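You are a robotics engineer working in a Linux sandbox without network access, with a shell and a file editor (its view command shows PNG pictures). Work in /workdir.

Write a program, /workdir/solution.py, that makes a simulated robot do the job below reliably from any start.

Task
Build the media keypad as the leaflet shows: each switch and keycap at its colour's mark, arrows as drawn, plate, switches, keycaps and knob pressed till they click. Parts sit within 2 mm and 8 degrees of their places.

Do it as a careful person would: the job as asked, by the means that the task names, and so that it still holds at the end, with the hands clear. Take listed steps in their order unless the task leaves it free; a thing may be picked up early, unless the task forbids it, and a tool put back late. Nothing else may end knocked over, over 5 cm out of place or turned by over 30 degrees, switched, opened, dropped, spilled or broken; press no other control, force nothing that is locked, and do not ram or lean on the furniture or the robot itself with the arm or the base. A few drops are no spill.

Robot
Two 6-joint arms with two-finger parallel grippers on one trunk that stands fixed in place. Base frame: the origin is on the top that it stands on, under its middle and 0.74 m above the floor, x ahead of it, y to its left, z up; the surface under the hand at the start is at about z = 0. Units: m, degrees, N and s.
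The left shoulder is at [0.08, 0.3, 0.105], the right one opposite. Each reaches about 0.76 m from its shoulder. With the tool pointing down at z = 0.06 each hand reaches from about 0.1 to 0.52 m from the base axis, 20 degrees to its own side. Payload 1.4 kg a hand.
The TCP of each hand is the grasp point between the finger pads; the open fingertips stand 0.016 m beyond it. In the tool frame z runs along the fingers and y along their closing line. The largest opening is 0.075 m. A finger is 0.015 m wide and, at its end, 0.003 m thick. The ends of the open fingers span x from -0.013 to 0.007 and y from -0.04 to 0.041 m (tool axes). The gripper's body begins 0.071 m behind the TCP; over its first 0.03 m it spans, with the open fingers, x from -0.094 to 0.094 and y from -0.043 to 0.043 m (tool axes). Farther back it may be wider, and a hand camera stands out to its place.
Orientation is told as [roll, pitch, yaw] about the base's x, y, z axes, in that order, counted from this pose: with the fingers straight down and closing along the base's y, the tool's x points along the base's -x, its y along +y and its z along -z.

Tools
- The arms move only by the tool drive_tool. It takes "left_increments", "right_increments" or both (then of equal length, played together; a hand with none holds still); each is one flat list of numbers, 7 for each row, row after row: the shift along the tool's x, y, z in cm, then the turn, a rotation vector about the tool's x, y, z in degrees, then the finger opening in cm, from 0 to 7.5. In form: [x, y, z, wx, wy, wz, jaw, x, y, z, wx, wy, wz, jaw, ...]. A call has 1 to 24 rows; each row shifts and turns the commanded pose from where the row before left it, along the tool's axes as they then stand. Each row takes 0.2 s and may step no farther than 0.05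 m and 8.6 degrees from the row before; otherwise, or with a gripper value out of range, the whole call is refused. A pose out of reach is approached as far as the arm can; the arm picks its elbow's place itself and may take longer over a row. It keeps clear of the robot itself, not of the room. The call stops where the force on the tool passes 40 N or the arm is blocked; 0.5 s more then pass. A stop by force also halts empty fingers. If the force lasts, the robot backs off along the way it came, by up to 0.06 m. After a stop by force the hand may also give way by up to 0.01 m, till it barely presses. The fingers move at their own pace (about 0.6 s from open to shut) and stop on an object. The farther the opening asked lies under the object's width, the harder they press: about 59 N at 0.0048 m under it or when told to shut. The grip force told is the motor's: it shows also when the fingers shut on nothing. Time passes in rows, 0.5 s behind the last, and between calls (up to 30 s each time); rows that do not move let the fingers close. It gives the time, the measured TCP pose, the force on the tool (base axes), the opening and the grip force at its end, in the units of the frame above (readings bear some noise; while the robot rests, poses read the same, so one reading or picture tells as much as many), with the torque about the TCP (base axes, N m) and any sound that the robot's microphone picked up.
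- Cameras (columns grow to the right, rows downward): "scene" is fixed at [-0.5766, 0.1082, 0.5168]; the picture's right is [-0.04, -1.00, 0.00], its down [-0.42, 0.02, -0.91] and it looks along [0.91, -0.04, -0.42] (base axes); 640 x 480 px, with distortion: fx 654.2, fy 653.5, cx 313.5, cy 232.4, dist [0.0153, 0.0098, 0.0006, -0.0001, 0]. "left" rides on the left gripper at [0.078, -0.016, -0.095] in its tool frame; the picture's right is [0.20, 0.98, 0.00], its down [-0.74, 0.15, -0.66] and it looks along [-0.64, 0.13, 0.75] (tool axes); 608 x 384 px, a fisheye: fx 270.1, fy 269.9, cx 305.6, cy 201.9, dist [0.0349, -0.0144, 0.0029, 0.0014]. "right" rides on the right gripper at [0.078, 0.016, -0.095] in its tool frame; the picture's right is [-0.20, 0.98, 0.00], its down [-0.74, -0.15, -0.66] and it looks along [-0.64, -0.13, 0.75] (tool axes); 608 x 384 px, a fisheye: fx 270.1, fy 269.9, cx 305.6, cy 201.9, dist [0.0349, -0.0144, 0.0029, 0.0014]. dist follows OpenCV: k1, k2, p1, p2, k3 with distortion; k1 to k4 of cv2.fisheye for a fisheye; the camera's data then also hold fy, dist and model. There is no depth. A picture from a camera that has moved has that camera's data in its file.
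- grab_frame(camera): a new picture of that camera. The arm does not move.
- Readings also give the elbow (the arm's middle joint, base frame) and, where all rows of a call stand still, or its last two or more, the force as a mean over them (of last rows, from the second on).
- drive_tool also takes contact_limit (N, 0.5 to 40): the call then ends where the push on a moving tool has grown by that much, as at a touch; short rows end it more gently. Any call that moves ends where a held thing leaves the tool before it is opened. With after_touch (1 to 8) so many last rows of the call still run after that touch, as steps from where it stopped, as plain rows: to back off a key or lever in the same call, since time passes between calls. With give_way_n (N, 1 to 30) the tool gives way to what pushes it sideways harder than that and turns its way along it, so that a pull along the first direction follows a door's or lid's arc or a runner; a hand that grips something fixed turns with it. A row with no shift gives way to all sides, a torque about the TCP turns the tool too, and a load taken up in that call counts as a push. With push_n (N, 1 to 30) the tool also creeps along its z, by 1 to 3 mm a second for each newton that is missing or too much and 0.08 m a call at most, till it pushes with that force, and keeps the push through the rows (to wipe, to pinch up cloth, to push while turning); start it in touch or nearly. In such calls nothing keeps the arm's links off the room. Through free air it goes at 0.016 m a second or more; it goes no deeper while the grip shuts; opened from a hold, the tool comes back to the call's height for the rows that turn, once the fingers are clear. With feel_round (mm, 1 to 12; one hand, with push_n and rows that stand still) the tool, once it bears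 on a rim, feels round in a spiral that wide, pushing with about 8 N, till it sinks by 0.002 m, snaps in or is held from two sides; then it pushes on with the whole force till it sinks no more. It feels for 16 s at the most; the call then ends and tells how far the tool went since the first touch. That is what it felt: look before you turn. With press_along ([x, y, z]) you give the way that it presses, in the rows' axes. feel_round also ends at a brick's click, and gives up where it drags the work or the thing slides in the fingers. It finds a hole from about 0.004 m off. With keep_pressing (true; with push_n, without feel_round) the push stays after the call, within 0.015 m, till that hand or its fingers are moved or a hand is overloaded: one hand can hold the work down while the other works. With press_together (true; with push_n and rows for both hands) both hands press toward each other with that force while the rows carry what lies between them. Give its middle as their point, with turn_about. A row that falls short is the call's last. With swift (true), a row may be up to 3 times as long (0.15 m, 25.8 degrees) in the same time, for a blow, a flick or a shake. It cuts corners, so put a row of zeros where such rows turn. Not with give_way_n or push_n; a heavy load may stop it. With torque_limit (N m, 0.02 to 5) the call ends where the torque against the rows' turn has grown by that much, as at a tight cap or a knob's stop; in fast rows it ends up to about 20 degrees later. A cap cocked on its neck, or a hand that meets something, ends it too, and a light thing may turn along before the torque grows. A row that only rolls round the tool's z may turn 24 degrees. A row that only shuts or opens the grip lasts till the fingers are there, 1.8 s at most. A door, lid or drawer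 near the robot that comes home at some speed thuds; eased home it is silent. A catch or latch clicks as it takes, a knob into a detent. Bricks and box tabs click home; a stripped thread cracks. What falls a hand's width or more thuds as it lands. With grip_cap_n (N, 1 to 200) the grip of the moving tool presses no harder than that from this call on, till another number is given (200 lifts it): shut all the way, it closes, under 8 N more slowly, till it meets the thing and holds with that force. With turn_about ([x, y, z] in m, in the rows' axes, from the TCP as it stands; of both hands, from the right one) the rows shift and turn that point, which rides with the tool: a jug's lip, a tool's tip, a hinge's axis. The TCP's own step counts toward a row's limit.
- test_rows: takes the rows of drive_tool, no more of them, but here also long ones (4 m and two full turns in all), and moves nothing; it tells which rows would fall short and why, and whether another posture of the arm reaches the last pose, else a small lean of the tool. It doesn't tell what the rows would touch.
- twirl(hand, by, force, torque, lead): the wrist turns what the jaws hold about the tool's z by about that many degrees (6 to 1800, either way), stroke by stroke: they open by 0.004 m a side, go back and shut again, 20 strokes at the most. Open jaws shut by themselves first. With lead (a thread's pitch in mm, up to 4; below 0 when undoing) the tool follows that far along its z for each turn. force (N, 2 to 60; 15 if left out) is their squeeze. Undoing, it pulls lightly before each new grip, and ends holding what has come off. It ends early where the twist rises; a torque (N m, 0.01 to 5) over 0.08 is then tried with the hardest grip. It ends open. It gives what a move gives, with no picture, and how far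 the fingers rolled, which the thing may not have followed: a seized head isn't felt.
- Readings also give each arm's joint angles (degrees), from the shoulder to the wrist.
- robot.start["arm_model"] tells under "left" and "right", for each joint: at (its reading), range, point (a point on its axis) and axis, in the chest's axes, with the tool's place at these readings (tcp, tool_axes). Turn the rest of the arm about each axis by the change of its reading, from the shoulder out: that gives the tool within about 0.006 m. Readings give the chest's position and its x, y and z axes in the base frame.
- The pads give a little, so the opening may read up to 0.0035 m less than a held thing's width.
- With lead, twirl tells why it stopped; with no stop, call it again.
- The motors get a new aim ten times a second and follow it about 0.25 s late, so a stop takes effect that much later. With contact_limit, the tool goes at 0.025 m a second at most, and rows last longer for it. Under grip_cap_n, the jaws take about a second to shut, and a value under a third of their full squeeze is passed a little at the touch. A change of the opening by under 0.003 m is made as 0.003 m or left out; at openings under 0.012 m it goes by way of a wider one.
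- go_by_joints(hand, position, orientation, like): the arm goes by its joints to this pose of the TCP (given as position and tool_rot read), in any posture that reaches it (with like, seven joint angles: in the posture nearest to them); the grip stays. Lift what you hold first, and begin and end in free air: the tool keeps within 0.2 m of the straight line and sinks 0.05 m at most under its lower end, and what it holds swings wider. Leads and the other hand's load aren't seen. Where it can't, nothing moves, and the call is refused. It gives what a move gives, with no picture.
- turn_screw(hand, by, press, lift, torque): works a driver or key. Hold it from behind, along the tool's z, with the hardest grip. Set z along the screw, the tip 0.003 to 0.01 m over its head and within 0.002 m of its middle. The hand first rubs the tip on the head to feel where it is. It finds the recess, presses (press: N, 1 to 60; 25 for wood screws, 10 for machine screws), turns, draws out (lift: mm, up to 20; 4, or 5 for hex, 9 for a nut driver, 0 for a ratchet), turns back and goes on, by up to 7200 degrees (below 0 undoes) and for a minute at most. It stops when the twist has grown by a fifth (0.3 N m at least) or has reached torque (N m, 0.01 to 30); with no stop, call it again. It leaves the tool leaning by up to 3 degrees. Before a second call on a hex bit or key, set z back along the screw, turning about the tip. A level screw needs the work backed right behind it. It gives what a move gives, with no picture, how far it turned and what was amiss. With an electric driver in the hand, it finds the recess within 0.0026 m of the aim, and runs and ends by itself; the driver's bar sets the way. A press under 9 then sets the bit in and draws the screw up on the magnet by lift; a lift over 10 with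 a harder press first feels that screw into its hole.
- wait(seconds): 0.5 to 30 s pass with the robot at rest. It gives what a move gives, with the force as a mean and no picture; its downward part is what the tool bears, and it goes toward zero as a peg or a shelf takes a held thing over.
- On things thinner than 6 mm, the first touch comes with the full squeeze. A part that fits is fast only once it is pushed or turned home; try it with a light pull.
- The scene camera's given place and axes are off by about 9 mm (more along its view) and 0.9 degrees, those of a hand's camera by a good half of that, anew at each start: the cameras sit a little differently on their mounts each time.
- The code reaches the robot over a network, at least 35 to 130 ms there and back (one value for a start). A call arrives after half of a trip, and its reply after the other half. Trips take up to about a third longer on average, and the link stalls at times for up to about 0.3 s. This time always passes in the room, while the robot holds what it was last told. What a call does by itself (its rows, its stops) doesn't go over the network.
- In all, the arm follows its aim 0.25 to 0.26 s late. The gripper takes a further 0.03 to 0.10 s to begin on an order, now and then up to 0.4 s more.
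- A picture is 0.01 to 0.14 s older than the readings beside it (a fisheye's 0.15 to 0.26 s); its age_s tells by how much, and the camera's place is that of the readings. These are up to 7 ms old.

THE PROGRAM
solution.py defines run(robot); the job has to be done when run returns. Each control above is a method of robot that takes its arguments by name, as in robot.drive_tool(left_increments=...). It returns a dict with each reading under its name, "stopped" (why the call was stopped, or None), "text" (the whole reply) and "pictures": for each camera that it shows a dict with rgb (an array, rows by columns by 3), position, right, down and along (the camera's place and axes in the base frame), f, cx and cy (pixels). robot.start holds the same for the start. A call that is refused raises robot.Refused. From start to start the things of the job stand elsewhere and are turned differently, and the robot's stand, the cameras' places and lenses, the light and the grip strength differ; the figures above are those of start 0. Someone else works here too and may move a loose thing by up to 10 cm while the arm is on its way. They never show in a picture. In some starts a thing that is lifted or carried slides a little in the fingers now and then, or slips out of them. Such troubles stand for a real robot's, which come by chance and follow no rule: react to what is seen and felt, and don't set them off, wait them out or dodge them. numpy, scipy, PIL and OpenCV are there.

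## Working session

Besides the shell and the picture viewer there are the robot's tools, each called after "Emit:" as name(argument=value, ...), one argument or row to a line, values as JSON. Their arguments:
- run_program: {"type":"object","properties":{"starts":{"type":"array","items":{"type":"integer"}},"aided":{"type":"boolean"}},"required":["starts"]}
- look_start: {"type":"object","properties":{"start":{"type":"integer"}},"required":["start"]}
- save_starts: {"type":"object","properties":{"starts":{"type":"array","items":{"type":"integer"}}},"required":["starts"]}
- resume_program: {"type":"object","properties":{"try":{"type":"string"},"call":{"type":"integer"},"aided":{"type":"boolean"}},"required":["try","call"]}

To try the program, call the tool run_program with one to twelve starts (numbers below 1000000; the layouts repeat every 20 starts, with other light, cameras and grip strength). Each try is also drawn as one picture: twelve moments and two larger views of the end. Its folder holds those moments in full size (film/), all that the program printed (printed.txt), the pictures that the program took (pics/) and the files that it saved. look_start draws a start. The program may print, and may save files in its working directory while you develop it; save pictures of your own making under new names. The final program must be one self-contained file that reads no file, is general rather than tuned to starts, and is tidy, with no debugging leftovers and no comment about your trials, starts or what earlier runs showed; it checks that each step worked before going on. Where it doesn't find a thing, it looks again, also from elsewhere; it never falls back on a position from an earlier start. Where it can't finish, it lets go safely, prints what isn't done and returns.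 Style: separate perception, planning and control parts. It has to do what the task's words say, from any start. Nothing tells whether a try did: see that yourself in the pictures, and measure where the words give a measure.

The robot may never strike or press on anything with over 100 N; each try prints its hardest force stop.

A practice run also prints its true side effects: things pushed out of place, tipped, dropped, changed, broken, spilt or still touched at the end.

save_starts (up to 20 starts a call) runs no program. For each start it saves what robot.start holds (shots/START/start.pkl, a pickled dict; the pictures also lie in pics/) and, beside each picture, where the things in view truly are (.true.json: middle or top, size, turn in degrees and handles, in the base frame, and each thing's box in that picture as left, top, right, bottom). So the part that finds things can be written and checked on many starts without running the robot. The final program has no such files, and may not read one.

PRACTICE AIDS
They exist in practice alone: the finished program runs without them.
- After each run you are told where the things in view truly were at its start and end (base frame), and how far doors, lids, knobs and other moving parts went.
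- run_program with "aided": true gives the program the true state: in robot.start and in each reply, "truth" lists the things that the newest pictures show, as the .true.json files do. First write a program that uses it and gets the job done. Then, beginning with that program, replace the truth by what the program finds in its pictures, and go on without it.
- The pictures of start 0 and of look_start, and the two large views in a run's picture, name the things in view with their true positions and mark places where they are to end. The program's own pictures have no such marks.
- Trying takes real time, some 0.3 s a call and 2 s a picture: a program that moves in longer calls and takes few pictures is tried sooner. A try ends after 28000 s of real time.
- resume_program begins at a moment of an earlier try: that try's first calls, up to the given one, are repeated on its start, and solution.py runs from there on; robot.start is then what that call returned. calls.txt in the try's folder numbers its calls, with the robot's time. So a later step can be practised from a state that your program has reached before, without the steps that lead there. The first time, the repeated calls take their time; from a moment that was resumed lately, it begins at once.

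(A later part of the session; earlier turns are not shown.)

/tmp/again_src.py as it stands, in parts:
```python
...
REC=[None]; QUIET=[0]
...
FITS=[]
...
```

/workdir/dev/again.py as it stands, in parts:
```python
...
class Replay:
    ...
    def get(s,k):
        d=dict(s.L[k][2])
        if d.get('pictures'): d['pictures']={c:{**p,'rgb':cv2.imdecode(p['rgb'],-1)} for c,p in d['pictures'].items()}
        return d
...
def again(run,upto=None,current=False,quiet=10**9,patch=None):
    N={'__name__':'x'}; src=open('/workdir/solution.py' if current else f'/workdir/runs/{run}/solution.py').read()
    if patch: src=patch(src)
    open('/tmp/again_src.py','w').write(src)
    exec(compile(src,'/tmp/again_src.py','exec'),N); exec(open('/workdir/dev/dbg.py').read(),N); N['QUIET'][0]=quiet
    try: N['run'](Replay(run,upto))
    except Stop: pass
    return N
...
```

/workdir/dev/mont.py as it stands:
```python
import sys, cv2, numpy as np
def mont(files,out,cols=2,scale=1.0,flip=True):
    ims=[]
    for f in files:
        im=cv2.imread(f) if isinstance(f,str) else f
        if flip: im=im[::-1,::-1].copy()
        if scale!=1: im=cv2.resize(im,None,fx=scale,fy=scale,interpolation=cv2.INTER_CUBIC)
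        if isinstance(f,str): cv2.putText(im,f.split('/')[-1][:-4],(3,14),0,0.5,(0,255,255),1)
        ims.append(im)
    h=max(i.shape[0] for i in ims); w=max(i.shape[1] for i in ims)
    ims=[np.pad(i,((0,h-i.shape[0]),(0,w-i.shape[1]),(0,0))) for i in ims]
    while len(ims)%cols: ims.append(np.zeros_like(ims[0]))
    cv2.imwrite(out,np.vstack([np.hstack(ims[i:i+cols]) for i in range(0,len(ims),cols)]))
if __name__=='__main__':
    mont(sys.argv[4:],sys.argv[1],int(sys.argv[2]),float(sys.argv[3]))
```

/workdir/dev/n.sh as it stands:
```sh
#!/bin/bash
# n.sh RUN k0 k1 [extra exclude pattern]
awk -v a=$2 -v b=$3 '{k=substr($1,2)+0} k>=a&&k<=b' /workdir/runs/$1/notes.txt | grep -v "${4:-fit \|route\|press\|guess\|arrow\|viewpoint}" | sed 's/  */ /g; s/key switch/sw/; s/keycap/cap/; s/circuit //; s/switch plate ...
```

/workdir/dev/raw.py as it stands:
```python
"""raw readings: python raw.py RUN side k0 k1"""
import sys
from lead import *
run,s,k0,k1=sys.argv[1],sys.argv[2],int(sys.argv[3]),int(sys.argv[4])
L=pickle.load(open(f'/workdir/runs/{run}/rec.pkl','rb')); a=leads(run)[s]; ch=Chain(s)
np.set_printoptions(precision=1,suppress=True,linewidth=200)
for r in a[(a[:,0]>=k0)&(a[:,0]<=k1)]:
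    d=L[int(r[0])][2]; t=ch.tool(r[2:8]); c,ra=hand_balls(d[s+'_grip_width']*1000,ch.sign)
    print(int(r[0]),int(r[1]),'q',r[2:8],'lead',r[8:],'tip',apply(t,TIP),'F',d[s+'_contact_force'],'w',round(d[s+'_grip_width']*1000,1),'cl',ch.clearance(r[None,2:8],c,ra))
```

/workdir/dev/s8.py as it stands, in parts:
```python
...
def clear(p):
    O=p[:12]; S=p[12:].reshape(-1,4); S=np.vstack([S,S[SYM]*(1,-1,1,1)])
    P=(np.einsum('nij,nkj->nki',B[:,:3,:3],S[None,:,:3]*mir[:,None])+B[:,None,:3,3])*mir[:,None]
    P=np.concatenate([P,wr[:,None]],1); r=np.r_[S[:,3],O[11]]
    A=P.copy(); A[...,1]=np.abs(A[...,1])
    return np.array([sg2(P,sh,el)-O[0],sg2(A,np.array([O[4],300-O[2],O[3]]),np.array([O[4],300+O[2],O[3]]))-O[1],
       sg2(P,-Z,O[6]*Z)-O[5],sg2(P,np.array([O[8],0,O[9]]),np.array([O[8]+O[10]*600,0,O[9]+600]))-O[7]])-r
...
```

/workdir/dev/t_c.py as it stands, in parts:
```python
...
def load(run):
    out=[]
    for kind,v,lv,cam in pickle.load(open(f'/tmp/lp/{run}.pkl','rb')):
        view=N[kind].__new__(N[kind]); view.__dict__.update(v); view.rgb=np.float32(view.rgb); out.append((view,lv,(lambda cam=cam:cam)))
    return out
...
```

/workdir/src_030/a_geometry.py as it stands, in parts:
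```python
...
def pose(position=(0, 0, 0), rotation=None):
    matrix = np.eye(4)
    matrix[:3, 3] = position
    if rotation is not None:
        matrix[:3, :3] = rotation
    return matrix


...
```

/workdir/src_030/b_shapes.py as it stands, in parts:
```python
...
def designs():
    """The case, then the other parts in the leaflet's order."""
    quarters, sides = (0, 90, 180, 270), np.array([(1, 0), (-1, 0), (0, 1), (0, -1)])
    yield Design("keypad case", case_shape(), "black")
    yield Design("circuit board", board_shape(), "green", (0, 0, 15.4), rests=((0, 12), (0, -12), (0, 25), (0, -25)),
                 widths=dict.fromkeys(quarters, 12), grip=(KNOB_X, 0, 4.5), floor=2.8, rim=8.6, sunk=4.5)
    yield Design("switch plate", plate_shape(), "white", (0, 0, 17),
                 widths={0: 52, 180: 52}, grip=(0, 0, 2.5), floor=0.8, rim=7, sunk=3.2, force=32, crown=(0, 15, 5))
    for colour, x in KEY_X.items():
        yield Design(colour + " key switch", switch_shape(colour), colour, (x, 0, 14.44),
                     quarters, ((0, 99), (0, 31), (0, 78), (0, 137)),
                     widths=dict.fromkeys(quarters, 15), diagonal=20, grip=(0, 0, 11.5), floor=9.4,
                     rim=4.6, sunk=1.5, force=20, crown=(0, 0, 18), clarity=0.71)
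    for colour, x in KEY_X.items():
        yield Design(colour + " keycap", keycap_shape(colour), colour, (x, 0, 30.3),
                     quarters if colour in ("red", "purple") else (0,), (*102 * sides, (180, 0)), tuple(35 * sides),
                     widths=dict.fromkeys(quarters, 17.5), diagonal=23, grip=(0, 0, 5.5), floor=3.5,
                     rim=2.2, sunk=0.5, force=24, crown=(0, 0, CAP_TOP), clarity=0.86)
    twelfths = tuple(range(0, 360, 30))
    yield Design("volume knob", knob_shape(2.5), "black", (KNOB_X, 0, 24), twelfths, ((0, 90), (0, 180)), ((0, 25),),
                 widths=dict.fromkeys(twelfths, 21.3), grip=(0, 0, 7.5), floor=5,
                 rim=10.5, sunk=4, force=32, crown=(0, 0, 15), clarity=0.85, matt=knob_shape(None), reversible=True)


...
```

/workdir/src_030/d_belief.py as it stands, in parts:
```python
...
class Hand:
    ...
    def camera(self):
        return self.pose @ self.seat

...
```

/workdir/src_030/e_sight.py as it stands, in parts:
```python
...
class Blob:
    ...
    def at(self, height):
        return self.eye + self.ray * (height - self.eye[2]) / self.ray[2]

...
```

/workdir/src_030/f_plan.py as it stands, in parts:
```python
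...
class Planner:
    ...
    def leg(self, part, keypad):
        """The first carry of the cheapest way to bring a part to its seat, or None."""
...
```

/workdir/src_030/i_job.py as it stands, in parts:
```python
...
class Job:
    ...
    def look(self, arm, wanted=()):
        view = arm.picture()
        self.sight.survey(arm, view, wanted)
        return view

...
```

```bash
cd /workdir; cp -r src src_030; grep -h "HERDED\|rescue\|LIES" runs/030_start14*/notes.txt | sed 's/  */ /g; s/key switch/sw/; s/keycap/cap/' | cut -c1-100 | awk '{printf "%s | ", $0; if (NR%2==0) print ""}' | head -60
```

```text
[289 389] LIES red sw [-46.98 100.8 9.27] 135.81 | [324 439] HERDED red sw [-43.06 31.81 9.31] 101.02 | 
[324 439] rescue red sw left 14.05 88.54 18.2 | [455 602] LIES yellow sw [-37.06 45.24 8.66] 99.26 | 
[474 628] HERDED yellow sw [-36.67 30.89 7.19] 77.13 | [578 749] LIES green sw [-20.53 36.29 8.05] 100.0 | 
[706 906] LIES blue sw [ 3.21 -44.45 8.68] 99.7 | [725 932] HERDED blue sw [ 5.74 -31.36 4.39] 99.12 | 
[917 1193] LIES purple sw [27.07 36.45 7.08] 100.36 | [1058 1363] LIES red cap [-65.46 -40.91 11.08] 101.67 | 
[1069 1376] HERDED red cap [-66.09 -38.56 12.31] 100.91 | [1161 1486] LIES yellow cap [-43.11 -59.17 6.3 ] 178.38 | 
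[1172 1499] HERDED yellow cap [-46.14 -31.91 6.43] 176.93 | [362 550] LIES red sw [-26.79 58.76 7.02] 136.34 | 
[373 564] HERDED red sw [-25.22 32.66 8.64] 95.06 | [373 564] rescue red sw left 8.93 88.56 17.72 | 
[503 723] LIES yellow sw [-39.8 44.61 10.41] 97.74 | [514 737] HERDED yellow sw [-39.73 33.3 10.41] 98.12 | 
[612 857] LIES green sw [-50.47 89.1 8.46] 46.82 | [623 872] HERDED green sw [-45.81 34.88 3.7 ] 31.8 | 
[623 872] rescue green sw left 9.33 88.51 19.31 | [633 890] rescue green sw left 12.95 88.5 17.81 | 
[749 1018] LIES blue sw [ 11.87 -67.3 5.67] 100.41 | [784 1067] HERDED blue sw [ 21.23 -33.42 9.75] 99.02 | 
[784 1067] rescue blue sw left 9.09 88.58 18.37 | [916 1224] LIES purple sw [ 1.96 41.44 7.47] 98.98 | 
[927 1238] HERDED purple sw [-1.21 31.96 8.53] 77.18 | [927 1238] rescue purple sw left 9.6 88.51 18.39 | 
[947 1265] rescue purple sw left 14.25 88.55 17.01 | [1051 1381] LIES red cap [-62.63 -87.24 8.71] 3.84 | 
[1062 1399] HERDED red cap [-61.28 -84.57 9.48] 1.65 | [1174 1542] LIES yellow cap [-43.77 -35.56 10.74] 102.67 | 
[1174 1542] rescue yellow cap left 9.07 88.51 18.26 | [1237 1622] rescue yellow cap left 80.89 38.44 19.38 | 
[1338 1739] LIES green cap [-13.93 48.3 11.49] 102.84 | [1349 1753] HERDED green cap [-13.12 38.09 12.84] 103.03 | 
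[1506 1969] LIES blue cap [ 5.7 -48.42 5.21] 177.48 | [1517 1983] HERDED blue cap [ 4.85 -32.22 5.69] 178.09 | 
[1517 1983] rescue blue cap left 12.68 88.51 18.72 | [1680 2196] LIES purple cap [ 32.18 -38.9 10.52] 95.13 | 
[1691 2210] HERDED purple cap [ 31.9 -35.48 12.35] 99.46 | [1691 2210] rescue purple cap left 12.63 88.58 18.53 | 
[1823 2373] LIES volume knob [59.01 35.6 11.09] 92.83 | [199 251] LIES red sw [-63.62 125.2 8.03] 76.04 | 
[295 365] LIES yellow sw [17.41 46.03 6.42] 98.09 | [406 538] HERDED yellow sw [16.69 34.15 9.57] 98.18 | 
[406 538] rescue yellow sw right 9.02 88.61 18.09 | [562 727] LIES green sw [-17.85 49.32 6.3 ] 139.09 | 
[597 775] HERDED green sw [-17.36 31.01 7.68] 102.36 | [693 886] LIES blue sw [ 33.73 -80.48 9.85] 29.37 | 
[704 900] HERDED blue sw [ 23.17 -38.14 6.67] 99.01 | [704 900] rescue blue sw right 7.49 88.6 17.95 | 
[845 1068] LIES purple sw [-3.54 40.53 8.79] 98.14 | [932 1204] HERDED purple sw [-8.78 31.18 8.73] 95.69 | 
[932 1204] rescue purple sw right 12.32 88.58 17.29 | [938 1214] rescue purple sw right 10.71 88.57 16.86 | 
[1172 1461] LIES red cap [-73.69 -47.23 4.23] 177.74 | [1183 1476] HERDED red cap [-76.61 -32.88 3.76] 176.66 | 
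[1216 1549] rescue red cap right 10.28 88.63 21.11 | [1248 1594] rescue red cap right 11.83 88.64 19.3 | 
[1500 1971] LIES yellow cap [-34.49 -60.78 8.75] 103.95 | [1511 1985] HERDED yellow cap [-32.51 -34.11 10.51] 104.44 | 
[1511 1985] rescue yellow cap right 9.85 88.5 21.38 | [1530 2008] rescue yellow cap right 8.2 88.52 18.8 | 
[1553 2035] rescue yellow cap right 9.79 88.51 19.16 | [1573 2058] rescue yellow cap right 8.18 88.57 12.72 | 
[1815 2442] LIES green cap [-17.23 39.35 9.63] 101.73 | [1846 2484] HERDED green cap [-15.28 36.42 10.88] 105.25 | 
[1972 2633] LIES blue cap [ 6.91 -80.42 5.21] 179.05 | [1983 2647] HERDED blue cap [ 8.31 -32.62 7.31] 178.81 | 
[2153 2862] LIES purple cap [ 32.49 -55.17 6.51] 179.07 | [2164 2876] HERDED purple cap [ 34.56 -33.77 8.03] 177.12 | 
[2292 3035] LIES volume knob [58.83 35.45 9.94] 88.02 | [206 288] LIES red sw [-68.73 40.43 6.27] 101.37 | 
[217 301] HERDED red sw [-66.44 30.73 8.53] 100.86 | [682 976] LIES yellow sw [-53.38 97.3 10.99] 97.71 | 
[693 991] HERDED yellow sw [-68.73 47.26 5.84] 23.04 | [779 1097] LIES green sw [-61.4 47.57 6.58] 27.74 | 
[790 1111] HERDED green sw [-66.99 32.63 6.6 ] 28.87 | [922 1280] LIES blue sw [ 5.16 -32.61 9.13] 77.96 | 
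[1057 1450] LIES purple sw [53.31 56.62 7.05] 137.06 | [1148 1609] HERDED purple sw [41.17 37.79 7.34] 98.77 | 
[1148 1609] rescue purple sw left 8.12 88.59 18.44 | [1386 1904] LIES red cap [-74.64 -43.6 9.27] 103.1 | 
[1397 1918] HERDED red cap [-73.87 -36.84 10.16] 104.51 | [1546 2124] LIES yellow cap [-39.56 -47.4 6.53] 177.17 | 
[1557 2138] HERDED yellow cap [-39.66 -32.73 5.63] 178.85 | [1557 2138] rescue yellow cap right 14.76 88.93 18.74 | 
[1784 2466] LIES green cap [-12.5 57.96 5.69] 179.45 | [1795 2479] HERDED green cap [-9.14 31.77 5.67] 178.93 | 
[1936 2662] LIES blue cap [ 8.48 -38.23 10.5 ] 99.58 | [1947 2678] HERDED blue cap [ 8.25 -35.19 11.09] 104.47 | 
[1947 2678] rescue blue cap right 15.07 89.12 18.78 | [2076 2847] LIES purple cap [ 29.08 -39.34 11.39] 97.51 | 
[2087 2861] HERDED purple cap [ 28.78 -36.75 11.93] 102.44 | [2087 2861] rescue purple cap right 10.51 89.23 19.43 | 
[2106 2885] rescue purple cap left 16.51 89.43 18.91 | [2378 3301] LIES volume knob [58.92 57.86 12.45] 2.4 | 
[2389 3317] HERDED volume knob [58.8 34.08 12.93] 1.42 | 
```

```bash
cd /workdir; k=$(grep -m1 "DROPPED yellow keycap" runs/030_start142/notes.txt | sed 's/^\[\([0-9]*\).*/\1/'); dev/n.sh 030_start142 $k $((k+130)) "fit [^y]\|fit yellow key s\|route\|press\|arrow\|viewpoint" | head -70
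```

```text
[1158 1483] DROPPED yellow cap -30.61
[1161 1486] guess yellow [251. 152.] a305 d183 cap 0.37 s0.98 y-2 t178; keycap 0.37 s0.98 y178 t178; keycap 0.37 s0.98 y88 t178; keycap 0.46 s0.82 y-177 t111;
[1161 1486] FOUND yellow cap [250.3 152.7 14.3] yaw -2 tilt 178 | true [250. 151. 6.] yaw -92 tilt 180
[1161 1486] guess black [271. 189.] a329 d175 knob 1.11 s0.61 y-98 t91; knob 1.15 s0.56 y-10 t91; knob 1.15 s0.52 y53 t90; knob 1.17 s0.49 y176 t91;
[1161 1486] LIES yellow cap [-43.11 -59.17 6.3 ] 178.38
[1166 1492] fit yellow cap len 115 sup 0.85 like 0.00 m 1.6 
[1172 1499] guess yellow [274. 165.] a223 d163 cap 0.94 s0.94 y23 t176; keycap 0.94 s0.94 y-157 t176; keycap 0.94 s0.94 y113 t176; keycap 0.95 s0.92 y-67 t176;
[1172 1499] FOUND yellow cap [274.1 165.9 14.4] yaw 23 tilt 177 | true [250. 151. 6.] yaw -92 tilt 180
[1172 1499] guess black [267. 192.] a176 d154 knob 0.93 s0.67 y-67 t90; knob 0.98 s0.63 y179 t86; knob 0.99 s0.51 y-0 t1; knob 1.00 s0.51 y130 t91;
[1172 1499] HERDED yellow cap [-46.14 -31.91 6.43] 176.93
[1172 1499] leg yellow cap left cost 59.28 11.57 tilt 135.0 to [230. 80. 9.81] STOPOVER
[1177 1510] fit yellow cap len 123 sup 0.85 like 0.00 m 19.5 
[1177 1510] fit yellow cap len 120 sup 0.78 like 0.00 m 6.9 r0.13
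[1177 1510] guess black [184. 173.] a176 d98 knob 2.74 s0.00 y-125 t90; knob 2.75 s0.00 y-128 t90; knob 3.02 s0.00 y-0 t0; knob 3.05 s0.03 y153 t89;
[1177 1510] guess yellow [263. 159.] a83 d132 cap 0.34 s0.83 y-155 t173; keycap 0.34 s0.83 y25 t173; keycap 0.35 s0.83 y115 t173; keycap 0.78 s0.69 y-159 t0;
[1180 1514] fit yellow cap len 122 sup 0.88 like 0.00 m 7.7 
[1183 1516] fit yellow cap len 121 sup 0.88 like 0.00 m 4.1 
[1186 1520] GRIP yellow cap 17.2 [-0.25 0.21 -0.26]
[1189 1522] fit yellow cap len 58 sup 1.00 like 0.00 m 2.5 
[1189 1522] HELD yellow cap 17.2 [ 0.1 0.2 0. 0.8 -1. -0.4]
[1189 1522] leg yellow cap left cost 48.72 0.0 tilt 136.03 to [220. 70. 9.81] STOPOVER
[1195 1536] fit yellow cap len 83 sup 0.95 like 0.00 m 4.8 
[1202 1544] fit yellow cap len 88 sup 0.96 like 0.00 m 14.6 
[1202 1544] guess black [126. 100.] a502 d198 knob 1.35 s0.00 y-0 t0; knob 1.35 s0.00 y-75 t90; knob 1.35 s0.00 y-75 t90; knob 1.36 s0.00 y-148 t90;
[1202 1544] leg yellow cap left cost 26.04 2.52 tilt 60.0 to [250. 140. 5.18] STOPOVER
[1208 1557] fit yellow cap len 91 sup 0.99 like 0.00 m 8.1 
[1208 1557] guess black [195. -0.] a173 d185 knob 2.75 s0.35 y-29 t100; knob 2.87 s0.34 y109 t93; knob 3.11 s0.31 y-165 t83; knob 3.49 s0.23 y-65 t83;
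[1208 1557] guess yellow [224. 75.] a239 d174 cap 0.19 s0.98 y120 t104; keycap 0.19 s0.98 y-60 t104; keycap 0.19 s0.98 y-143 t104; keycap 0.19 s0.98 y37 t104;
[1211 1560] fit yellow cap len 105 sup 0.96 like 0.00 m 3.8 
[1214 1562] fit yellow cap len 106 sup 0.93 like 0.00 m 1.6 
[1215 1563] HITCH the hand does not get down to the yellow cap
[1215 1563] leg yellow cap left cost 27.72 4.2 tilt 60.0 to [200. 120. 5.18] STOPOVER
[1221 1575] fit yellow cap len 152 sup 0.87 like 0.00 m 13.6 
[1221 1575] guess black [224. 15.] a156 d190 knob 2.60 s0.44 y-2 t7; knob 3.13 s0.43 y-95 t100; knob 3.17 s0.27 y-86 t91; knob 3.17 s0.36 y-33 t78;
[1221 1575] guess yellow [220. 72.] a296 d158 cap 0.31 s0.98 y-52 t167; keycap 0.31 s0.98 y37 t168; keycap 0.31 s0.98 y-143 t167; keycap 0.31 s0.98 y128 t168;
[1221 1575] FOUND yellow cap [224.4 75.1 14.9] yaw -52 tilt 169 | true [223. 74. 9.] yaw 120 tilt 102
[1221 1575] HITCH the yellow cap does not lie as it did
[1221 1575] leg yellow cap right cost 51.7 3.97 tilt 135.0 to [250. -20. 9.81] STOPOVER
[1228 1594] fit yellow cap len 106 sup 0.52 like 0.00 m 7.8 
[1228 1594] fit yellow cap len 105 sup 0.56 like 0.00 m 3.3 r0.13
[1228 1594] guess yellow [223. 75.] a191 d177 cap 0.31 s0.99 y120 t101; keycap 0.31 s0.99 y-149 t100; keycap 0.31 s1.00 y117 t101; keycap 0.31 s0.99 y-60 t101;
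[1228 1594] FOUND yellow cap [218.4 71.9 9.2] yaw 120 tilt 101 | true [223. 74. 9.] yaw 120 tilt 102
[1228 1594] guess black [268. 11.] a640 d185 knob 1.52 s0.00 y-26 t90; knob 1.52 s0.00 y-27 t90; knob 1.52 s0.00 y-24 t90; knob 1.52 s0.00 y-29 t90;
[1228 1594] guess yellow [223. 75.] a192 d177 cap 0.31 s0.99 y-148 t101; keycap 0.31 s0.99 y-60 t101; keycap 0.32 s0.99 y120 t100; keycap 0.32 s0.99 y32 t100;
[1228 1594] HITCH the yellow cap does not lie as it did
[1228 1594] leg yellow cap left cost 50.82 8.47 tilt 75.0 to [300. 0. 5.18] STOPOVER
[1233 1608] fit yellow cap len 101 sup 0.96 like 0.00 m 11.0 
[1233 1608] guess black [212. 158.] a383 d202 knob 1.31 s0.26 y-19 t90; knob 1.39 s0.16 y66 t89; knob 1.42 s0.12 y-148 t89; knob 1.49 s0.18 y-98 t89;
[1233 1608] guess black [271. 117.] a709 d191 knob 0.97 s0.23 y0 t1; knob 1.02 s0.30 y109 t90; knob 1.08 s0.13 y-106 t91; knob 1.09 s0.13 y-56 t89;
[1233 1608] guess yellow [224. 75.] a262 d173 cap 0.14 s0.96 y119 t104; keycap 0.14 s0.96 y-138 t104; keycap 0.14 s0.96 y-61 t104; keycap 0.14 s0.96 y42 t104;
[1236 1611] fit yellow cap len 116 sup 0.99 like 0.00 m 2.2 
[1239 1613] fit yellow cap len 123 sup 0.97 like 0.00 m 1.6 
[1247 1622] HITCH the hand does not get down to the yellow cap
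[1247 1622] leg yellow cap left cost 51.19 8.84 tilt 75.0 to [330. 260. 5.18] STOPOVER
[1253 1636] fit yellow cap len 148 sup 0.96 like 0.00 m 9.3 
[1253 1636] guess black [178. 125.] a202 d171 knob 1.92 s0.03 y-19 t90; knob 1.96 s0.07 y-114 t91; knob 2.15 s0.05 y-8 t90; knob 2.20 s0.06 y0 t0;
[1253 1636] guess black [222. 15.] a155 d190 knob 2.66 s0.36 y2 t11; knob 3.22 s0.47 y-5 t88; knob 3.27 s0.42 y22 t87; knob 3.58 s0.48 y-96 t96;
[1253 1636] guess yellow [220. 71.] a291 d158 cap 0.28 s0.91 y37 t174; keycap 0.29 s0.89 y127 t174; keycap 0.30 s0.88 y-52 t173; keycap 0.30 s0.88 y-143 t174;
[1253 1636] FOUND yellow cap [221.9 73.4 14.1] yaw 37 tilt 175 | true [223. 74. 9.] yaw 120 tilt 102
[1253 1636] HITCH the yellow cap does not lie as it did
[1253 1636] leg yellow cap right cost 51.7 3.98 tilt 135.0 to [ 250. -160. 9.81] STOPOVER
[1259 1654] fit yellow cap len 120 sup 0.72 like 0.00 m 25.3 
[1259 1654] fit yellow cap len 123 sup 0.80 like 0.00 m 17.1 r0.13
[1259 1654] guess black [186. -2.] a241 d105 knob 4.69 s0.18 y-21 t91; knob 4.78 s0.16 y-118 t86; knob 4.99 s0.18 y150 t87; knob 5.25 s0.16 y-45 t93;
[1259 1654] guess yellow [222. 73.] a230 d150 cap 0.47 s0.83 y31 t165; keycap 0.47 s0.83 y120 t166; keycap 0.48 s0.81 y-150 t166; keycap 0.49 s0.81 y-60 t166;
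[1259 1654] HITCH the yellow cap does not lie as it did
[1259 1654] leg yellow cap left cost 54.63 4.11 tilt 150.0 to [250. -10. 9.81] STOPOVER
[1265 1671] fit yellow cap len 106 sup 0.48 like 0.00 m 16.5 
[1265 1671] fit yellow cap len 105 sup 0.52 like 0.00 m 7.7 r0.13
[1265 1671] guess yellow [225. 74.] a252 d175 cap 0.22 s0.94 y24 t104; keycap 0.22 s0.94 y120 t104; keycap 0.22 s0.94 y-61 t104; keycap 0.22 s0.94 y-156 t104;
```

```bash
cd /workdir/dev; cat pk.py; cat > t_a.py <<'E'
import pickle,cv2,numpy as np,sys
def crops(run,ks,hue):
    L=pickle.load(open(f'/workdir/runs/{run}/rec.pkl','rb')); out=[]
    for k in ks:
        p=list(L[k][2]['pictures'].values())[0]; im=cv2.imdecode(p['rgb'],-1)
        t=[t for t in L[k][2]['truth'] if t['name']==hue][0]
        b=t.get('box') or t.get('boxes')
        if isinstance(b,dict): b=list(b.values())[0]
        u,v=int((b[0]+b[2])/2),int((b[1]+b[3])/2)
        c=cv2.copyMakeBorder(im,60,60,60,60,0)[v+15:v+105,u+15:u+105]
        c=cv2.resize(c,None,fx=4,fy=4,interpolation=cv2.INTER_CUBIC)[...,::-1].copy()
        cv2.putText(c,f"{k} tilt {t.get('tilt',0):.0f}",(3,16),0,.6,(0,255,255),1); out.append(c)
    return out
L=pickle.load(open('/workdir/runs/030_start142/rec.pkl','rb')); print(L[1221][2]['truth'][0]); del L
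E
python t_a.py; python raw.py 030_start142 left 1209 1216 | cut -c1-200;  python raw.py 030_start142 left 1237 1248 | cut -c1-200
```

```text
"""pictures of calls: python pk.py RUN cols scale k1 k2 ..."""
import sys,pickle,cv2,numpy as np
from mont import mont
L=pickle.load(open(f'/workdir/runs/{sys.argv[1]}/rec.pkl','rb')); ims=[]
for k in map(int,sys.argv[4:]):
    for c,p in L[k][2]['pictures'].items():
        im=cv2.imdecode(p['rgb'],-1)[:,:,::-1]
        if c=='scene': continue
        im=im[::-1,::-1].copy(); cv2.putText(im,f'{k} {c}',(3,14),0,.5,(0,255,255),1); ims.append(im)
mont(ims,'/workdir/v/a.png',int(sys.argv[2]),float(sys.argv[3]),flip=False)
{'name': 'keypad case', 'centre': [0.316, 0.132, 0.012], 'size': [0.176, 0.046, 0.024], 'yaw': -63.0, 'tilt': 0, 'foot_top_z': [0.0, 0.024]}
1209 4 q [ 27.9  25.3 107.4  68.5  60.6  52.4] lead [-0.1  0.5  0.6 -0.7 -0.6 -0.2] tip [224.5  76.4  31.4] F [3.0, -1.7, 3.9] w 31.2 cl [158.8]
1210 1 q [ 28.   25.3 107.4  68.5  60.6  52.4] lead [-0.1  0.5  0.6 -0.8 -0.6 -0.2] tip [224.4  76.4  31.4] F [1.8, -0.4, 4.0] w 31.2 cl [158.8]
1212 2 q [ 27.8  25.4 107.4  68.3  60.4  52.5] lead [-0.1  2.3  1.5 -2.7 -0.3  0.2] tip [225.4  75.9  31.1] F [0.6, 0.1, 9.3] w 31.2 cl [159.8]
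1213 1 q [ 27.8  25.4 107.4  68.3  60.4  52.5] lead [-0.1  2.3  1.5 -2.7 -0.3  0.2] tip [225.4  75.9  31.1] F [0.6, 0.3, 10.3] w 31.2 cl [159.7]
1215 3 q [ 27.8  26.2 106.5  69.5  60.2  52.6] lead [-0.1  2.4  1.7 -2.6  0.  -0. ] tip [225.5  75.3  32.2] F [2.0, 0.5, 10.8] w 31.2 cl [160.3]
1216 4 q [ 27.7  23.6 103.2  75.6  60.3  52.6] lead [ 0.  -0.4 -0.5  0.3 -0.1 -0. ] tip [226.   75.9  60.9] F [-0.1, -0.4, -0.9] w 31.2 cl [154.]
1237 2 q [ 29.6  22.3 110.8  63.6  63.7  55.7] lead [-0.2  1.1  1.  -1.5 -0.5  0.2] tip [222.7  76.2  21.9] F [0.3, 0.9, 6.3] w 31.2 cl [155.5]
1238 1 q [ 29.6  22.3 110.8  63.6  63.7  55.7] lead [-0.1  1.1  0.9 -1.6 -0.5  0.2] tip [222.7  76.3  21.9] F [-0.7, -0.2, 6.1] w 31.2 cl [155.4]
1240 3 q [ 29.7  22.4 110.7  63.8  63.7  55.7] lead [-0.1  1.4  0.6 -0.9 -0.2  0.1] tip [222.4  76.2  22.2] F [-2.2, 0.2, 4.5] w 31.2 cl [155.3]
1241 3 q [ 29.6  22.4 110.6  63.9  63.7  55.8] lead [-0.1  1.4  0.7 -0.9 -0.2 -0. ] tip [222.6  76.2  22.2] F [-0.5, 0.8, 5.8] w 31.2 cl [155.5]
1242 3 q [ 29.6  22.7 110.4  64.2  63.7  55.8] lead [-0.1  1.3  0.9 -1.1 -0.2 -0. ] tip [222.6  76.3  22.4] F [-0.9, -0.6, 6.3] w 31.2 cl [155.6]
1243 3 q [ 29.6  22.7 110.4  64.2  63.7  55.8] lead [-0.1  1.5  0.9 -0.9 -0.3 -0. ] tip [222.6  76.4  22.3] F [0.1, -0.7, 8.3] w 31.2 cl [155.6]
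1244 3 q [ 29.6  22.7 110.4  64.2  63.7  55.8] lead [-0.   1.5  0.9 -0.9 -0.2 -0. ] tip [222.6  76.4  22.4] F [-1.1, -1.3, 6.9] w 31.2 cl [155.6]
1245 3 q [ 29.6  22.7 110.4  64.2  63.7  55.8] lead [-0.   1.5  0.9 -0.9 -0.2  0. ] tip [222.6  76.4  22.4] F [0.1, -0.7, 7.4] w 31.2 cl [155.6]
1246 3 q [ 29.6  22.7 110.3  64.3  63.7  55.8] lead [-0.1  1.5  1.  -0.9 -0.2  0. ] tip [222.6  76.2  22.4] F [1.4, -1.4, 6.5] w 31.2 cl [155.7]
1247 3 q [ 29.7  22.8 110.2  64.4  63.7  55.8] lead [-0.1  1.4  1.1 -1.  -0.2 -0. ] tip [222.4  76.   22.4] F [-1.2, 0.1, 6.2] w 31.2 cl [155.7]
1248 5 q [ 29.6  19.8 104.8  73.2  63.7  55.7] lead [-0.1 -0.9 -0.   0.2 -0.2 -0.1] tip [224.   75.7  61.5] F [0.1, -0.8, -1.8] w 31.2 cl [155.8]
```

```bash
cd /workdir/dev; python pk.py 030_start142 3 1 1208 1211 1214 1221 1228 1236 1239 1253 1259
```

```text
(no output)
```

View /workdir/v/a.png

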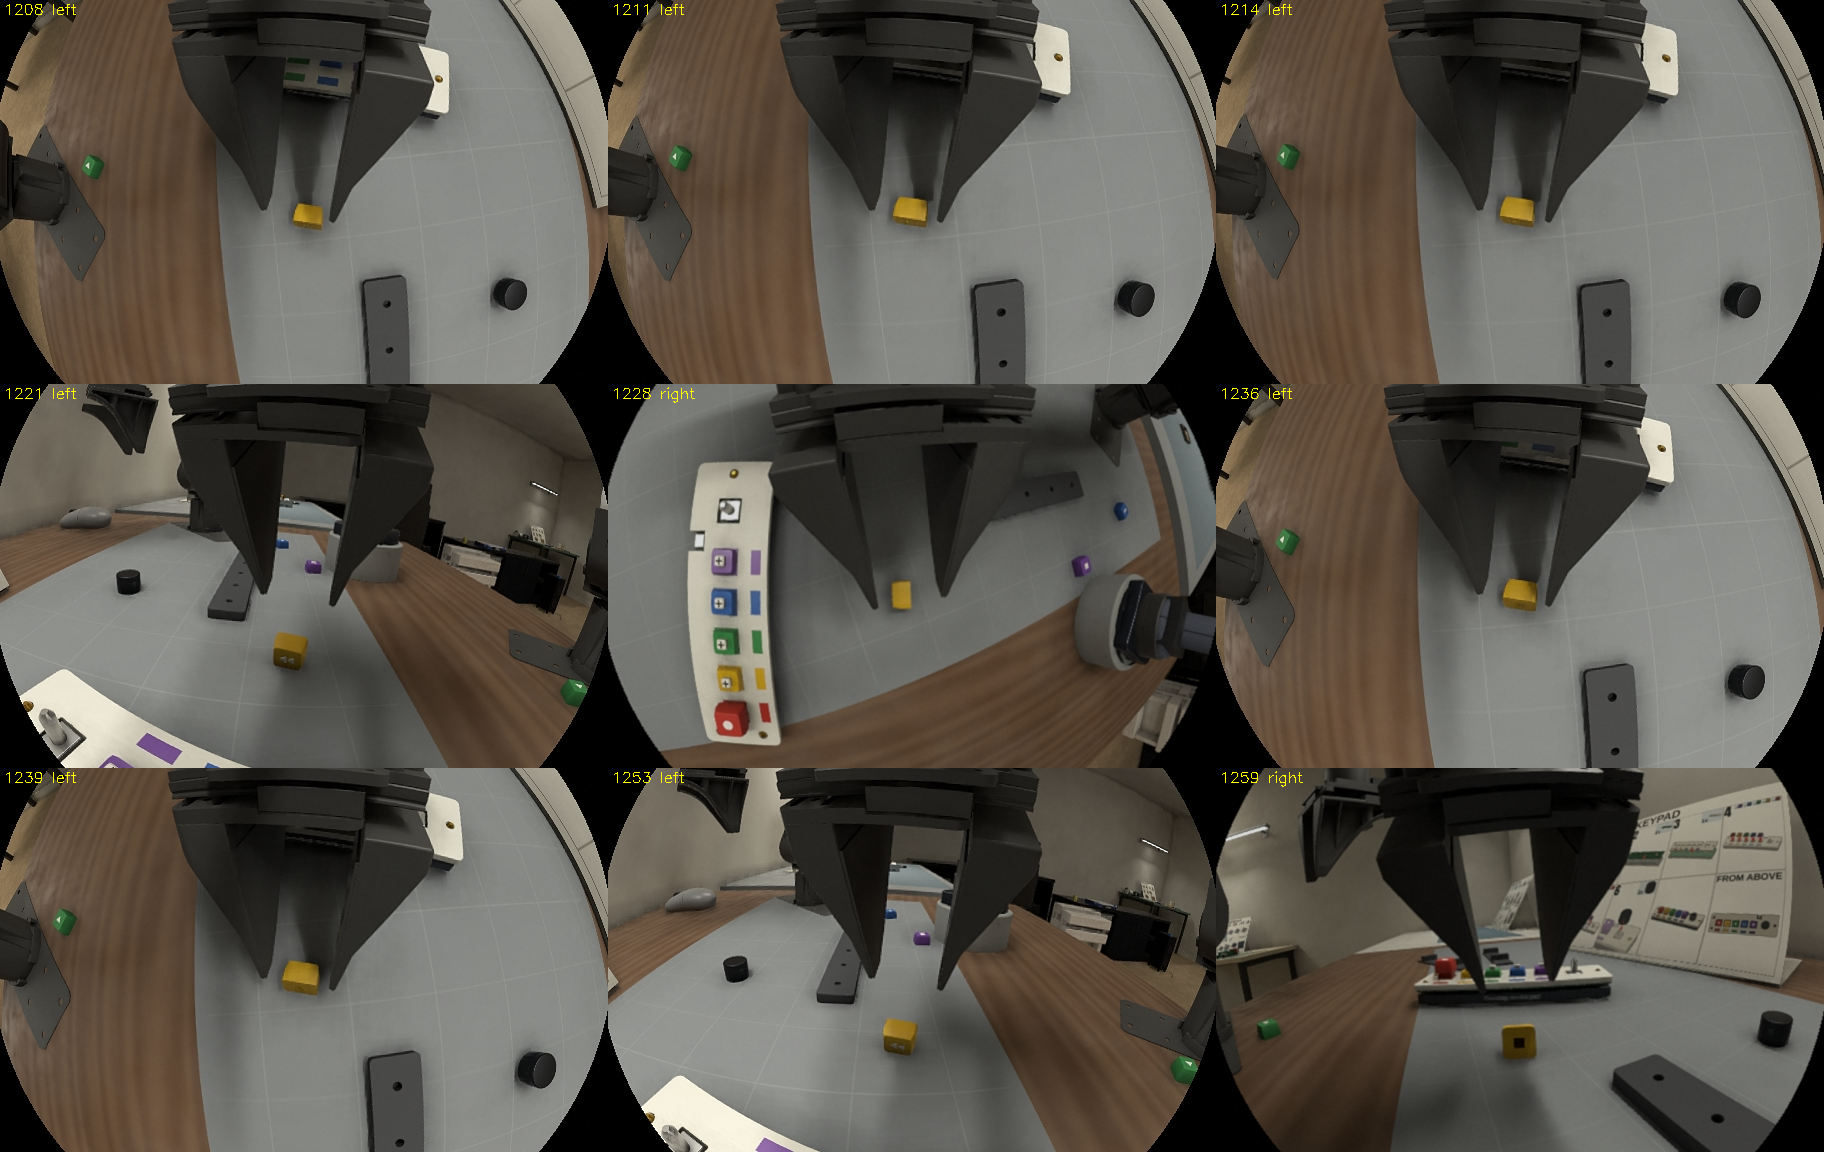

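```bash
cd /workdir/dev; cat > dump.py <<'E'
"""dumps recognition cases and stuck poses of a run: python dump.py RUN"""
from again import *
import pickle
run=sys.argv[1]; CASES=[]; STUCK=[]
def patch(src):
    return src+'''
def _sol(s): return (s.tone,s.vertices,[h.vertices for h in s.holes],s.step)
_rec=recognise
def recognise(look,blob,parts):
    r=_rec(look,blob,parts); k=len(REC[0].log)-1
    if not parts[0].large:
        pic=[p for p in REC[0].robot.L[k][2].get('pictures',{}).values()]
        truth=[t for t in REC[0].robot.L[k][2].get('truth') or [] if t['name'] in [p.name for p in parts] and np.linalg.norm(np.array(t['centre'][:2])*1000-blob.at(8)[:2])<14]
        if len(pic)==1 and truth:
            CASES.append(dict(k=k,pic=pic[0],camera=look.camera,scene=[([_sol(s) for s in so],f) for so,f in look.scene if np.linalg.norm(f[:3,3])<330],balance=look.balance,table=look.table,blob=dict(blob.__dict__),parts=[p.name for p in parts],truth=truth[0],old=r and (r[0].name,look.camera@r[1].pose)))
    GUESSES.clear(); FITS.clear()
    return r
_pick=Job.pick
def pick(self,leg,part):
    try: _pick(self,leg,part)
    except Hitch as h:
        if 'get down' in str(h): STUCK.append(dict(k=len(REC[0].log)-1,name=part.name,tool=leg.arm.pose,goal=part.pose@leg.grasp,opening=leg.arm.opening,keypad=self.keypad.pose,solids=[_sol(s) for s in self.keypad.solids],force=leg.arm.force))
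        raise
Job.pick=pick
CASES=[]; STUCK=[]
'''
N=again(run,patch=patch)
pickle.dump((N['CASES'],N['STUCK']),open(f'/workdir/dev/cases_{run}.pkl','wb')); print(run,len(N['CASES']),len(N['STUCK']))
E
export OMP_NUM_THREADS=1 OPENBLAS_NUM_THREADS=1; ls -la ../runs/030_start14*/rec.pkl; (timeout 570 python dump.py 030_start142 2>&1 | tail -3) & (timeout 570 python dump.py 030_start144 2>&1 | tail -3); wait
```

```text
-rw-r--r-- 1 agent agent  87725284 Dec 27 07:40 ../runs/030_start142/rec.pkl
-rw-r--r-- 1 agent agent 154656642 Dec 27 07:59 ../runs/030_start144/rec.pkl
-rw-r--r-- 1 agent agent 170042211 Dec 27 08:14 ../runs/030_start145/rec.pkl
-rw-r--r-- 1 agent agent 170076731 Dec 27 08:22 ../runs/030_start147/rec.pkl
Not finished: the yellow keycap could not be mounted; the yellow keycap is not mounted; the green keycap is not mounted; the blue keycap is not mounted; the purple keycap is not mounted; the volume knob is not mounted.
cpu 340 calls 1431
030_start142 93 4
The keypad is built.
cpu 359 calls 2171
030_start144 100 1
```

```bash
cd /workdir; cat src/c_view.py
```

```text
# ======================================================================================
# Perception: pictures and the fitting of shapes to them
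# ======================================================================================

HUES = {"red": (1.0, 0.16, 0.14), "yellow": (1.0, 0.72, 0.05), "green": (0.2, 1.0, 0.35),
        "blue": (0.15, 0.42, 1.0), "purple": (0.6, 0.22, 1.0), "board": (0.2, 1.0, 0.45),
        "brass": (1.0, 0.7, 0.1)}
CHROMA = {tone: unit(np.array(rgb) - np.mean(rgb)) for tone, rgb in HUES.items()}
TONES = [*HUES, "white", "black", "steel", "finger", None]
NOTHING = TONES.index(None)


def contrast(inner, outer):
    """Weights on red, green and blue that give more on the inner tone than on the outer one."""
    grey = np.full(3, 0.58)
    if inner in CHROMA or outer in CHROMA:
        weights = CHROMA.get(inner, 0) - CHROMA.get(outer, 0)
        return unit(weights + 0.7 * grey * ((inner == "white") - (outer == "white")))
    rank = {"black": 0, "finger": 1, None: 2, "steel": 2, "white": 3}
    return grey * np.sign(rank[inner] - rank[outer])


CONTRAST = np.array([[contrast(inner, outer) for outer in TONES] for inner in TONES])


class View:
    """A picture of a hand's fisheye camera, down to the row where the gripper's body begins."""

    def __init__(self, picture):
        self.rgb = picture["rgb"].astype(np.float32)
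        self.focal = np.array([picture["f"], picture["fy"]])
        self.centre = np.array([picture["cx"], picture["cy"]])
        self.lens = np.r_[np.array(picture["dist"])[::-1], 1.0]
        self.size = np.array([self.rgb.shape[1], self.centre[1] + 0.38 * self.focal[1]])

    def project(self, points):
        radius = np.hypot(points[..., 0], points[..., 1]) + 1e-12
        angle = np.arctan2(radius, points[..., 2])
        scale = angle * np.polyval(self.lens, angle ** 2) / radius
        return points[..., :2] * scale[..., None] * self.focal + self.centre

    def rays(self, pixels):
        flat = (np.asarray(pixels, float) - self.centre) / self.focal
        bent = np.linalg.norm(flat, axis=-1, keepdims=True) + 1e-12
        angle = bent
        for _ in range(6):
            angle = bent / np.polyval(self.lens, angle ** 2)
        return np.concatenate([flat * np.sin(angle) / bent, np.cos(angle)], -1)

    def shows(self, pixels, margin=4):
        within = np.linalg.norm((pixels - self.centre) / self.focal, axis=-1) < 1.08
        return within & ((pixels > margin) & (pixels < self.size - 1 - margin)).all(-1)

    def sample(self, pixels, image=None):
        pixels = pixels.astype(np.float32)
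        image = self.rgb if image is None else image
        return cv2.remap(image, pixels[..., 0], pixels[..., 1], cv2.INTER_CUBIC)


class SceneView(View):
    """A picture of the fixed camera, whose lens bends too little to matter here."""

    def __init__(self, picture):
        super().__init__(picture)
        self.size = np.array(self.rgb.shape[1::-1])

    def project(self, points):
        return points[..., :2] / points[..., 2:].clip(1) * self.focal + self.centre


def camera_pose(picture):
    axes = Rotation.from_matrix(np.array([picture[key] for key in ("right", "down", "along")]).T)
    return pose(np.array(picture["position"]) * 1000, axes.as_matrix())


def cast(scene, rays):
    """Follows rays from the camera into a scene of (solids, pose). Gives depth, tone and entry."""
    depth = np.full(len(rays), np.inf)
    tone = np.full(len(rays), NOTHING)
    entry = np.full(len(rays), -1)
    for index, (solids, frame) in enumerate(scene):
        eye, local = inverse(frame)[:3, 3], rays @ frame[:3, :3]
        for solid in solids:
            found = solid.depth(eye, local)
            nearer = found < depth
            depth[nearer], tone[nearer], entry[nearer] = found[nearer], TONES.index(solid.tone), index
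    return depth, tone, entry


class Outline:
    """The points of a shape at which a picture should show a clean step from one tone to another."""

    CLEAR = 1.8

    def __init__(self, view, solids, frame, others=()):
        self.view = view
        parts = [solid.edge_points() for solid in solids]
        points, pieces = (np.vstack(part) for part in zip(*parts))
        own = np.concatenate([np.full(len(p), TONES.index(s.tone)) for s, (p, _) in zip(solids, parts)])
        seen = apply(frame, points)
        across = unit(np.cross(seen, pieces @ frame[:3, :3].T))
        scene = [(solids, frame), *others]
        index = np.flatnonzero(view.shows(view.project(seen)))

        def tones(reach):
            return [cast(scene, unit(unit(seen[index]) + side * reach * across[index]))[1] for side in (-1, 1)]

        low, high = tones(2e-5)
        step = (low != high) & ((low == own[index]) | (high == own[index]))
        index, low, high = index[step], low[step], high[step]
        wide_low, wide_high = tones(self.CLEAR / view.focal[0])
        clean = (wide_low == low) & (wide_high == high) & CONTRAST[low, high].any(1)
        self.index, self.low, self.high = index[clean], low[clean], high[clean]
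        self.points, self.pieces = points[self.index], pieces[self.index]
        self.weights = CONTRAST[self.high, self.low]

    def __len__(self):
        return len(self.points)

    def place(self, frame):
        """Pixels, their normals toward the second tone, lengths, and movement per twist of the shape."""
        seen = apply(frame, self.points)
        pieces = self.pieces @ frame[:3, :3].T
        pixels = self.view.project(seen)
        slopes = np.stack([self.view.project(seen + 0.01 * axis) - pixels for axis in (X, Y, Z)], -1) / 0.01
        along = np.einsum("nij,nj->ni", slopes, pieces)
        normals = unit(along)[:, ::-1] * (-1, 1)
        pull = np.einsum("ni,nij->nj", normals, slopes)
        jacobian = np.c_[pull, np.cross(seen - frame[:3, 3], pull)]
        return pixels, normals, np.linalg.norm(along, axis=1), jacobian

    def across(self, pixels, normals, offsets):
        """Colours at these offsets along each normal."""
        line = pixels[:, None] + offsets[:, None] * normals[:, None]
        aside = 0.8 * normals[:, None, ::-1] * (-1, 1)
        return sum(self.view.sample(line + k * aside) for k in (-1, 0, 1)) / 3

    def adapt(self, pixels, normals):
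        """Turns the weights toward the steps that the picture shows, since shadows drain colours."""
        colours = self.across(pixels, normals, np.array([-2.2, -1.4, 1.4, 2.2]))
        steps = (colours[:, 2:] - colours[:, :2]).mean(1)
        usual = CONTRAST[self.high, self.low]
        expected = (steps * usual).sum(1)
        self.weights = unit(steps + 3 * usual * expected.clip(0)[:, None])

    def search(self, pixels, normals, reach):
        """Looks along each normal for the step. Gives its offset in pixels and its strength."""
        offsets = np.arange(-reach - 1.25, reach + 1.26, 0.25)
        profile = np.einsum("nsc,nc->ns", self.across(pixels, normals, offsets), self.weights)
        steps, offsets = profile[:, 6:] - profile[:, :-6], offsets[3:-3]
        before, here, after = steps[:, :-4], steps[:, 2:-2], steps[:, 4:]
        peaks = np.where((here >= before) & (here >= after), here, 0)
        best = np.argmax(np.sqrt(peaks.clip(0)) * np.exp(-0.5 * (offsets[2:-2] / (0.8 * reach)) ** 2), 1)
        before, here, after, strength = (a[np.arange(len(best)), best] for a in (before, here, after, peaks))
        fine = 0.25 * (after - before) / np.maximum(2 * here - before - after, 1e-6)
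        return offsets[2:-2][best] + fine.clip(-0.5, 0.5), strength.clip(0)


class Fit:
    """A shape's pose in a camera's frame, fitted to the picture from a guess with a covariance."""

    def __init__(self, view, solids, guess, covariance, others=(), start=None, reaches=(4, 3, 2, 1.8, 1.5, 1.5)):
        self.pose = guess if start is None else start
        self.information, self.gradient = np.zeros((6, 6)), np.zeros(6)
        self.support = self.length = 0.0
        prior = np.linalg.inv(covariance + spread(1e-3, 1e-3))
        for stage, reach in enumerate(reaches):
            if stage in (0, 2):
                self.outline = Outline(view, solids, self.pose, others)
            if len(self.outline) < 6:
                self.support = self.length = 0.0
                return
            self._step(reach, prior, twist_between(guess, self.pose))

    def _step(self, reach, prior, drift):
        pixels, normals, lengths, jacobian = self.outline.place(self.pose)
        lengths = lengths.clip(0, 5)
        if reach < 2:
            self.outline.adapt(pixels, normals)
        offsets, strength = self.outline.search(pixels, normals, reach)
        trust = lengths / 3 / (0.15 ** 2 + (3.0 / (strength + 1e-3)) ** 2) * (strength > 5)
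        twist = np.zeros(6)
        for scale in np.geomspace(reach, reach / 4, 5):
            weights = trust / (1 + ((offsets - jacobian @ twist) / scale) ** 2) ** 2 * min(1, 2.25 / reach ** 2)
            self.information = jacobian.T @ (weights[:, None] * jacobian)
            twist = np.linalg.solve(self.information + prior, jacobian.T @ (weights * offsets) - prior @ drift)
        self.misses = offsets - jacobian @ twist
        self.gradient = jacobian.T @ (weights * self.misses)
        self.agrees = (np.abs(self.misses) < 0.7) & (strength > 6)
        self.length = lengths.sum()
        self.support = lengths[self.agrees].sum() / self.length
        self.pose = moved(self.pose, twist)


SCATTER = np.vstack([np.zeros(6), np.random.default_rng(0).standard_normal((1499, 6))])


def hunt(view, solids, guess, covariance, others=()):
    """Coarse to fine search for the pose, within a covariance, whose outline meets the most steps."""
    outline = Outline(view, solids, guess, others)
    if len(outline) < 6:
        return guess
    _, normals, _, jacobian = outline.place(guess)
    root = np.linalg.cholesky(covariance + spread(1e-3, 1e-3))
    width = np.sqrt(((jacobian @ root) ** 2).sum(1).mean())
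    few = slice(None, None, 1 + len(outline) // 90)
    while width > 1.0:
        reach = max(1.2, 0.25 * width)
        image = cv2.GaussianBlur(view.rgb, (0, 0), 0.6 * reach)
        twists = 1.3 * SCATTER @ root.T
        levers = outline.points[few] @ guess[:3, :3].T
        pixels = view.project(guess[:3, 3] + levers + twists[:, None, :3] + np.cross(twists[:, None, 3:], levers))
        across = reach * normals[few]
        steps = ((view.sample(pixels + across, image) - view.sample(pixels - across, image)) * outline.weights[few]).sum(-1)
        scores = (steps / (np.abs(steps) + 15) * view.shows(pixels)).mean(1) - 0.002 * (SCATTER ** 2).sum(1)
        guess = moved(guess, twists[scores.argmax()])
        root, width = 0.35 * root, 0.35 * width
    return guess
```

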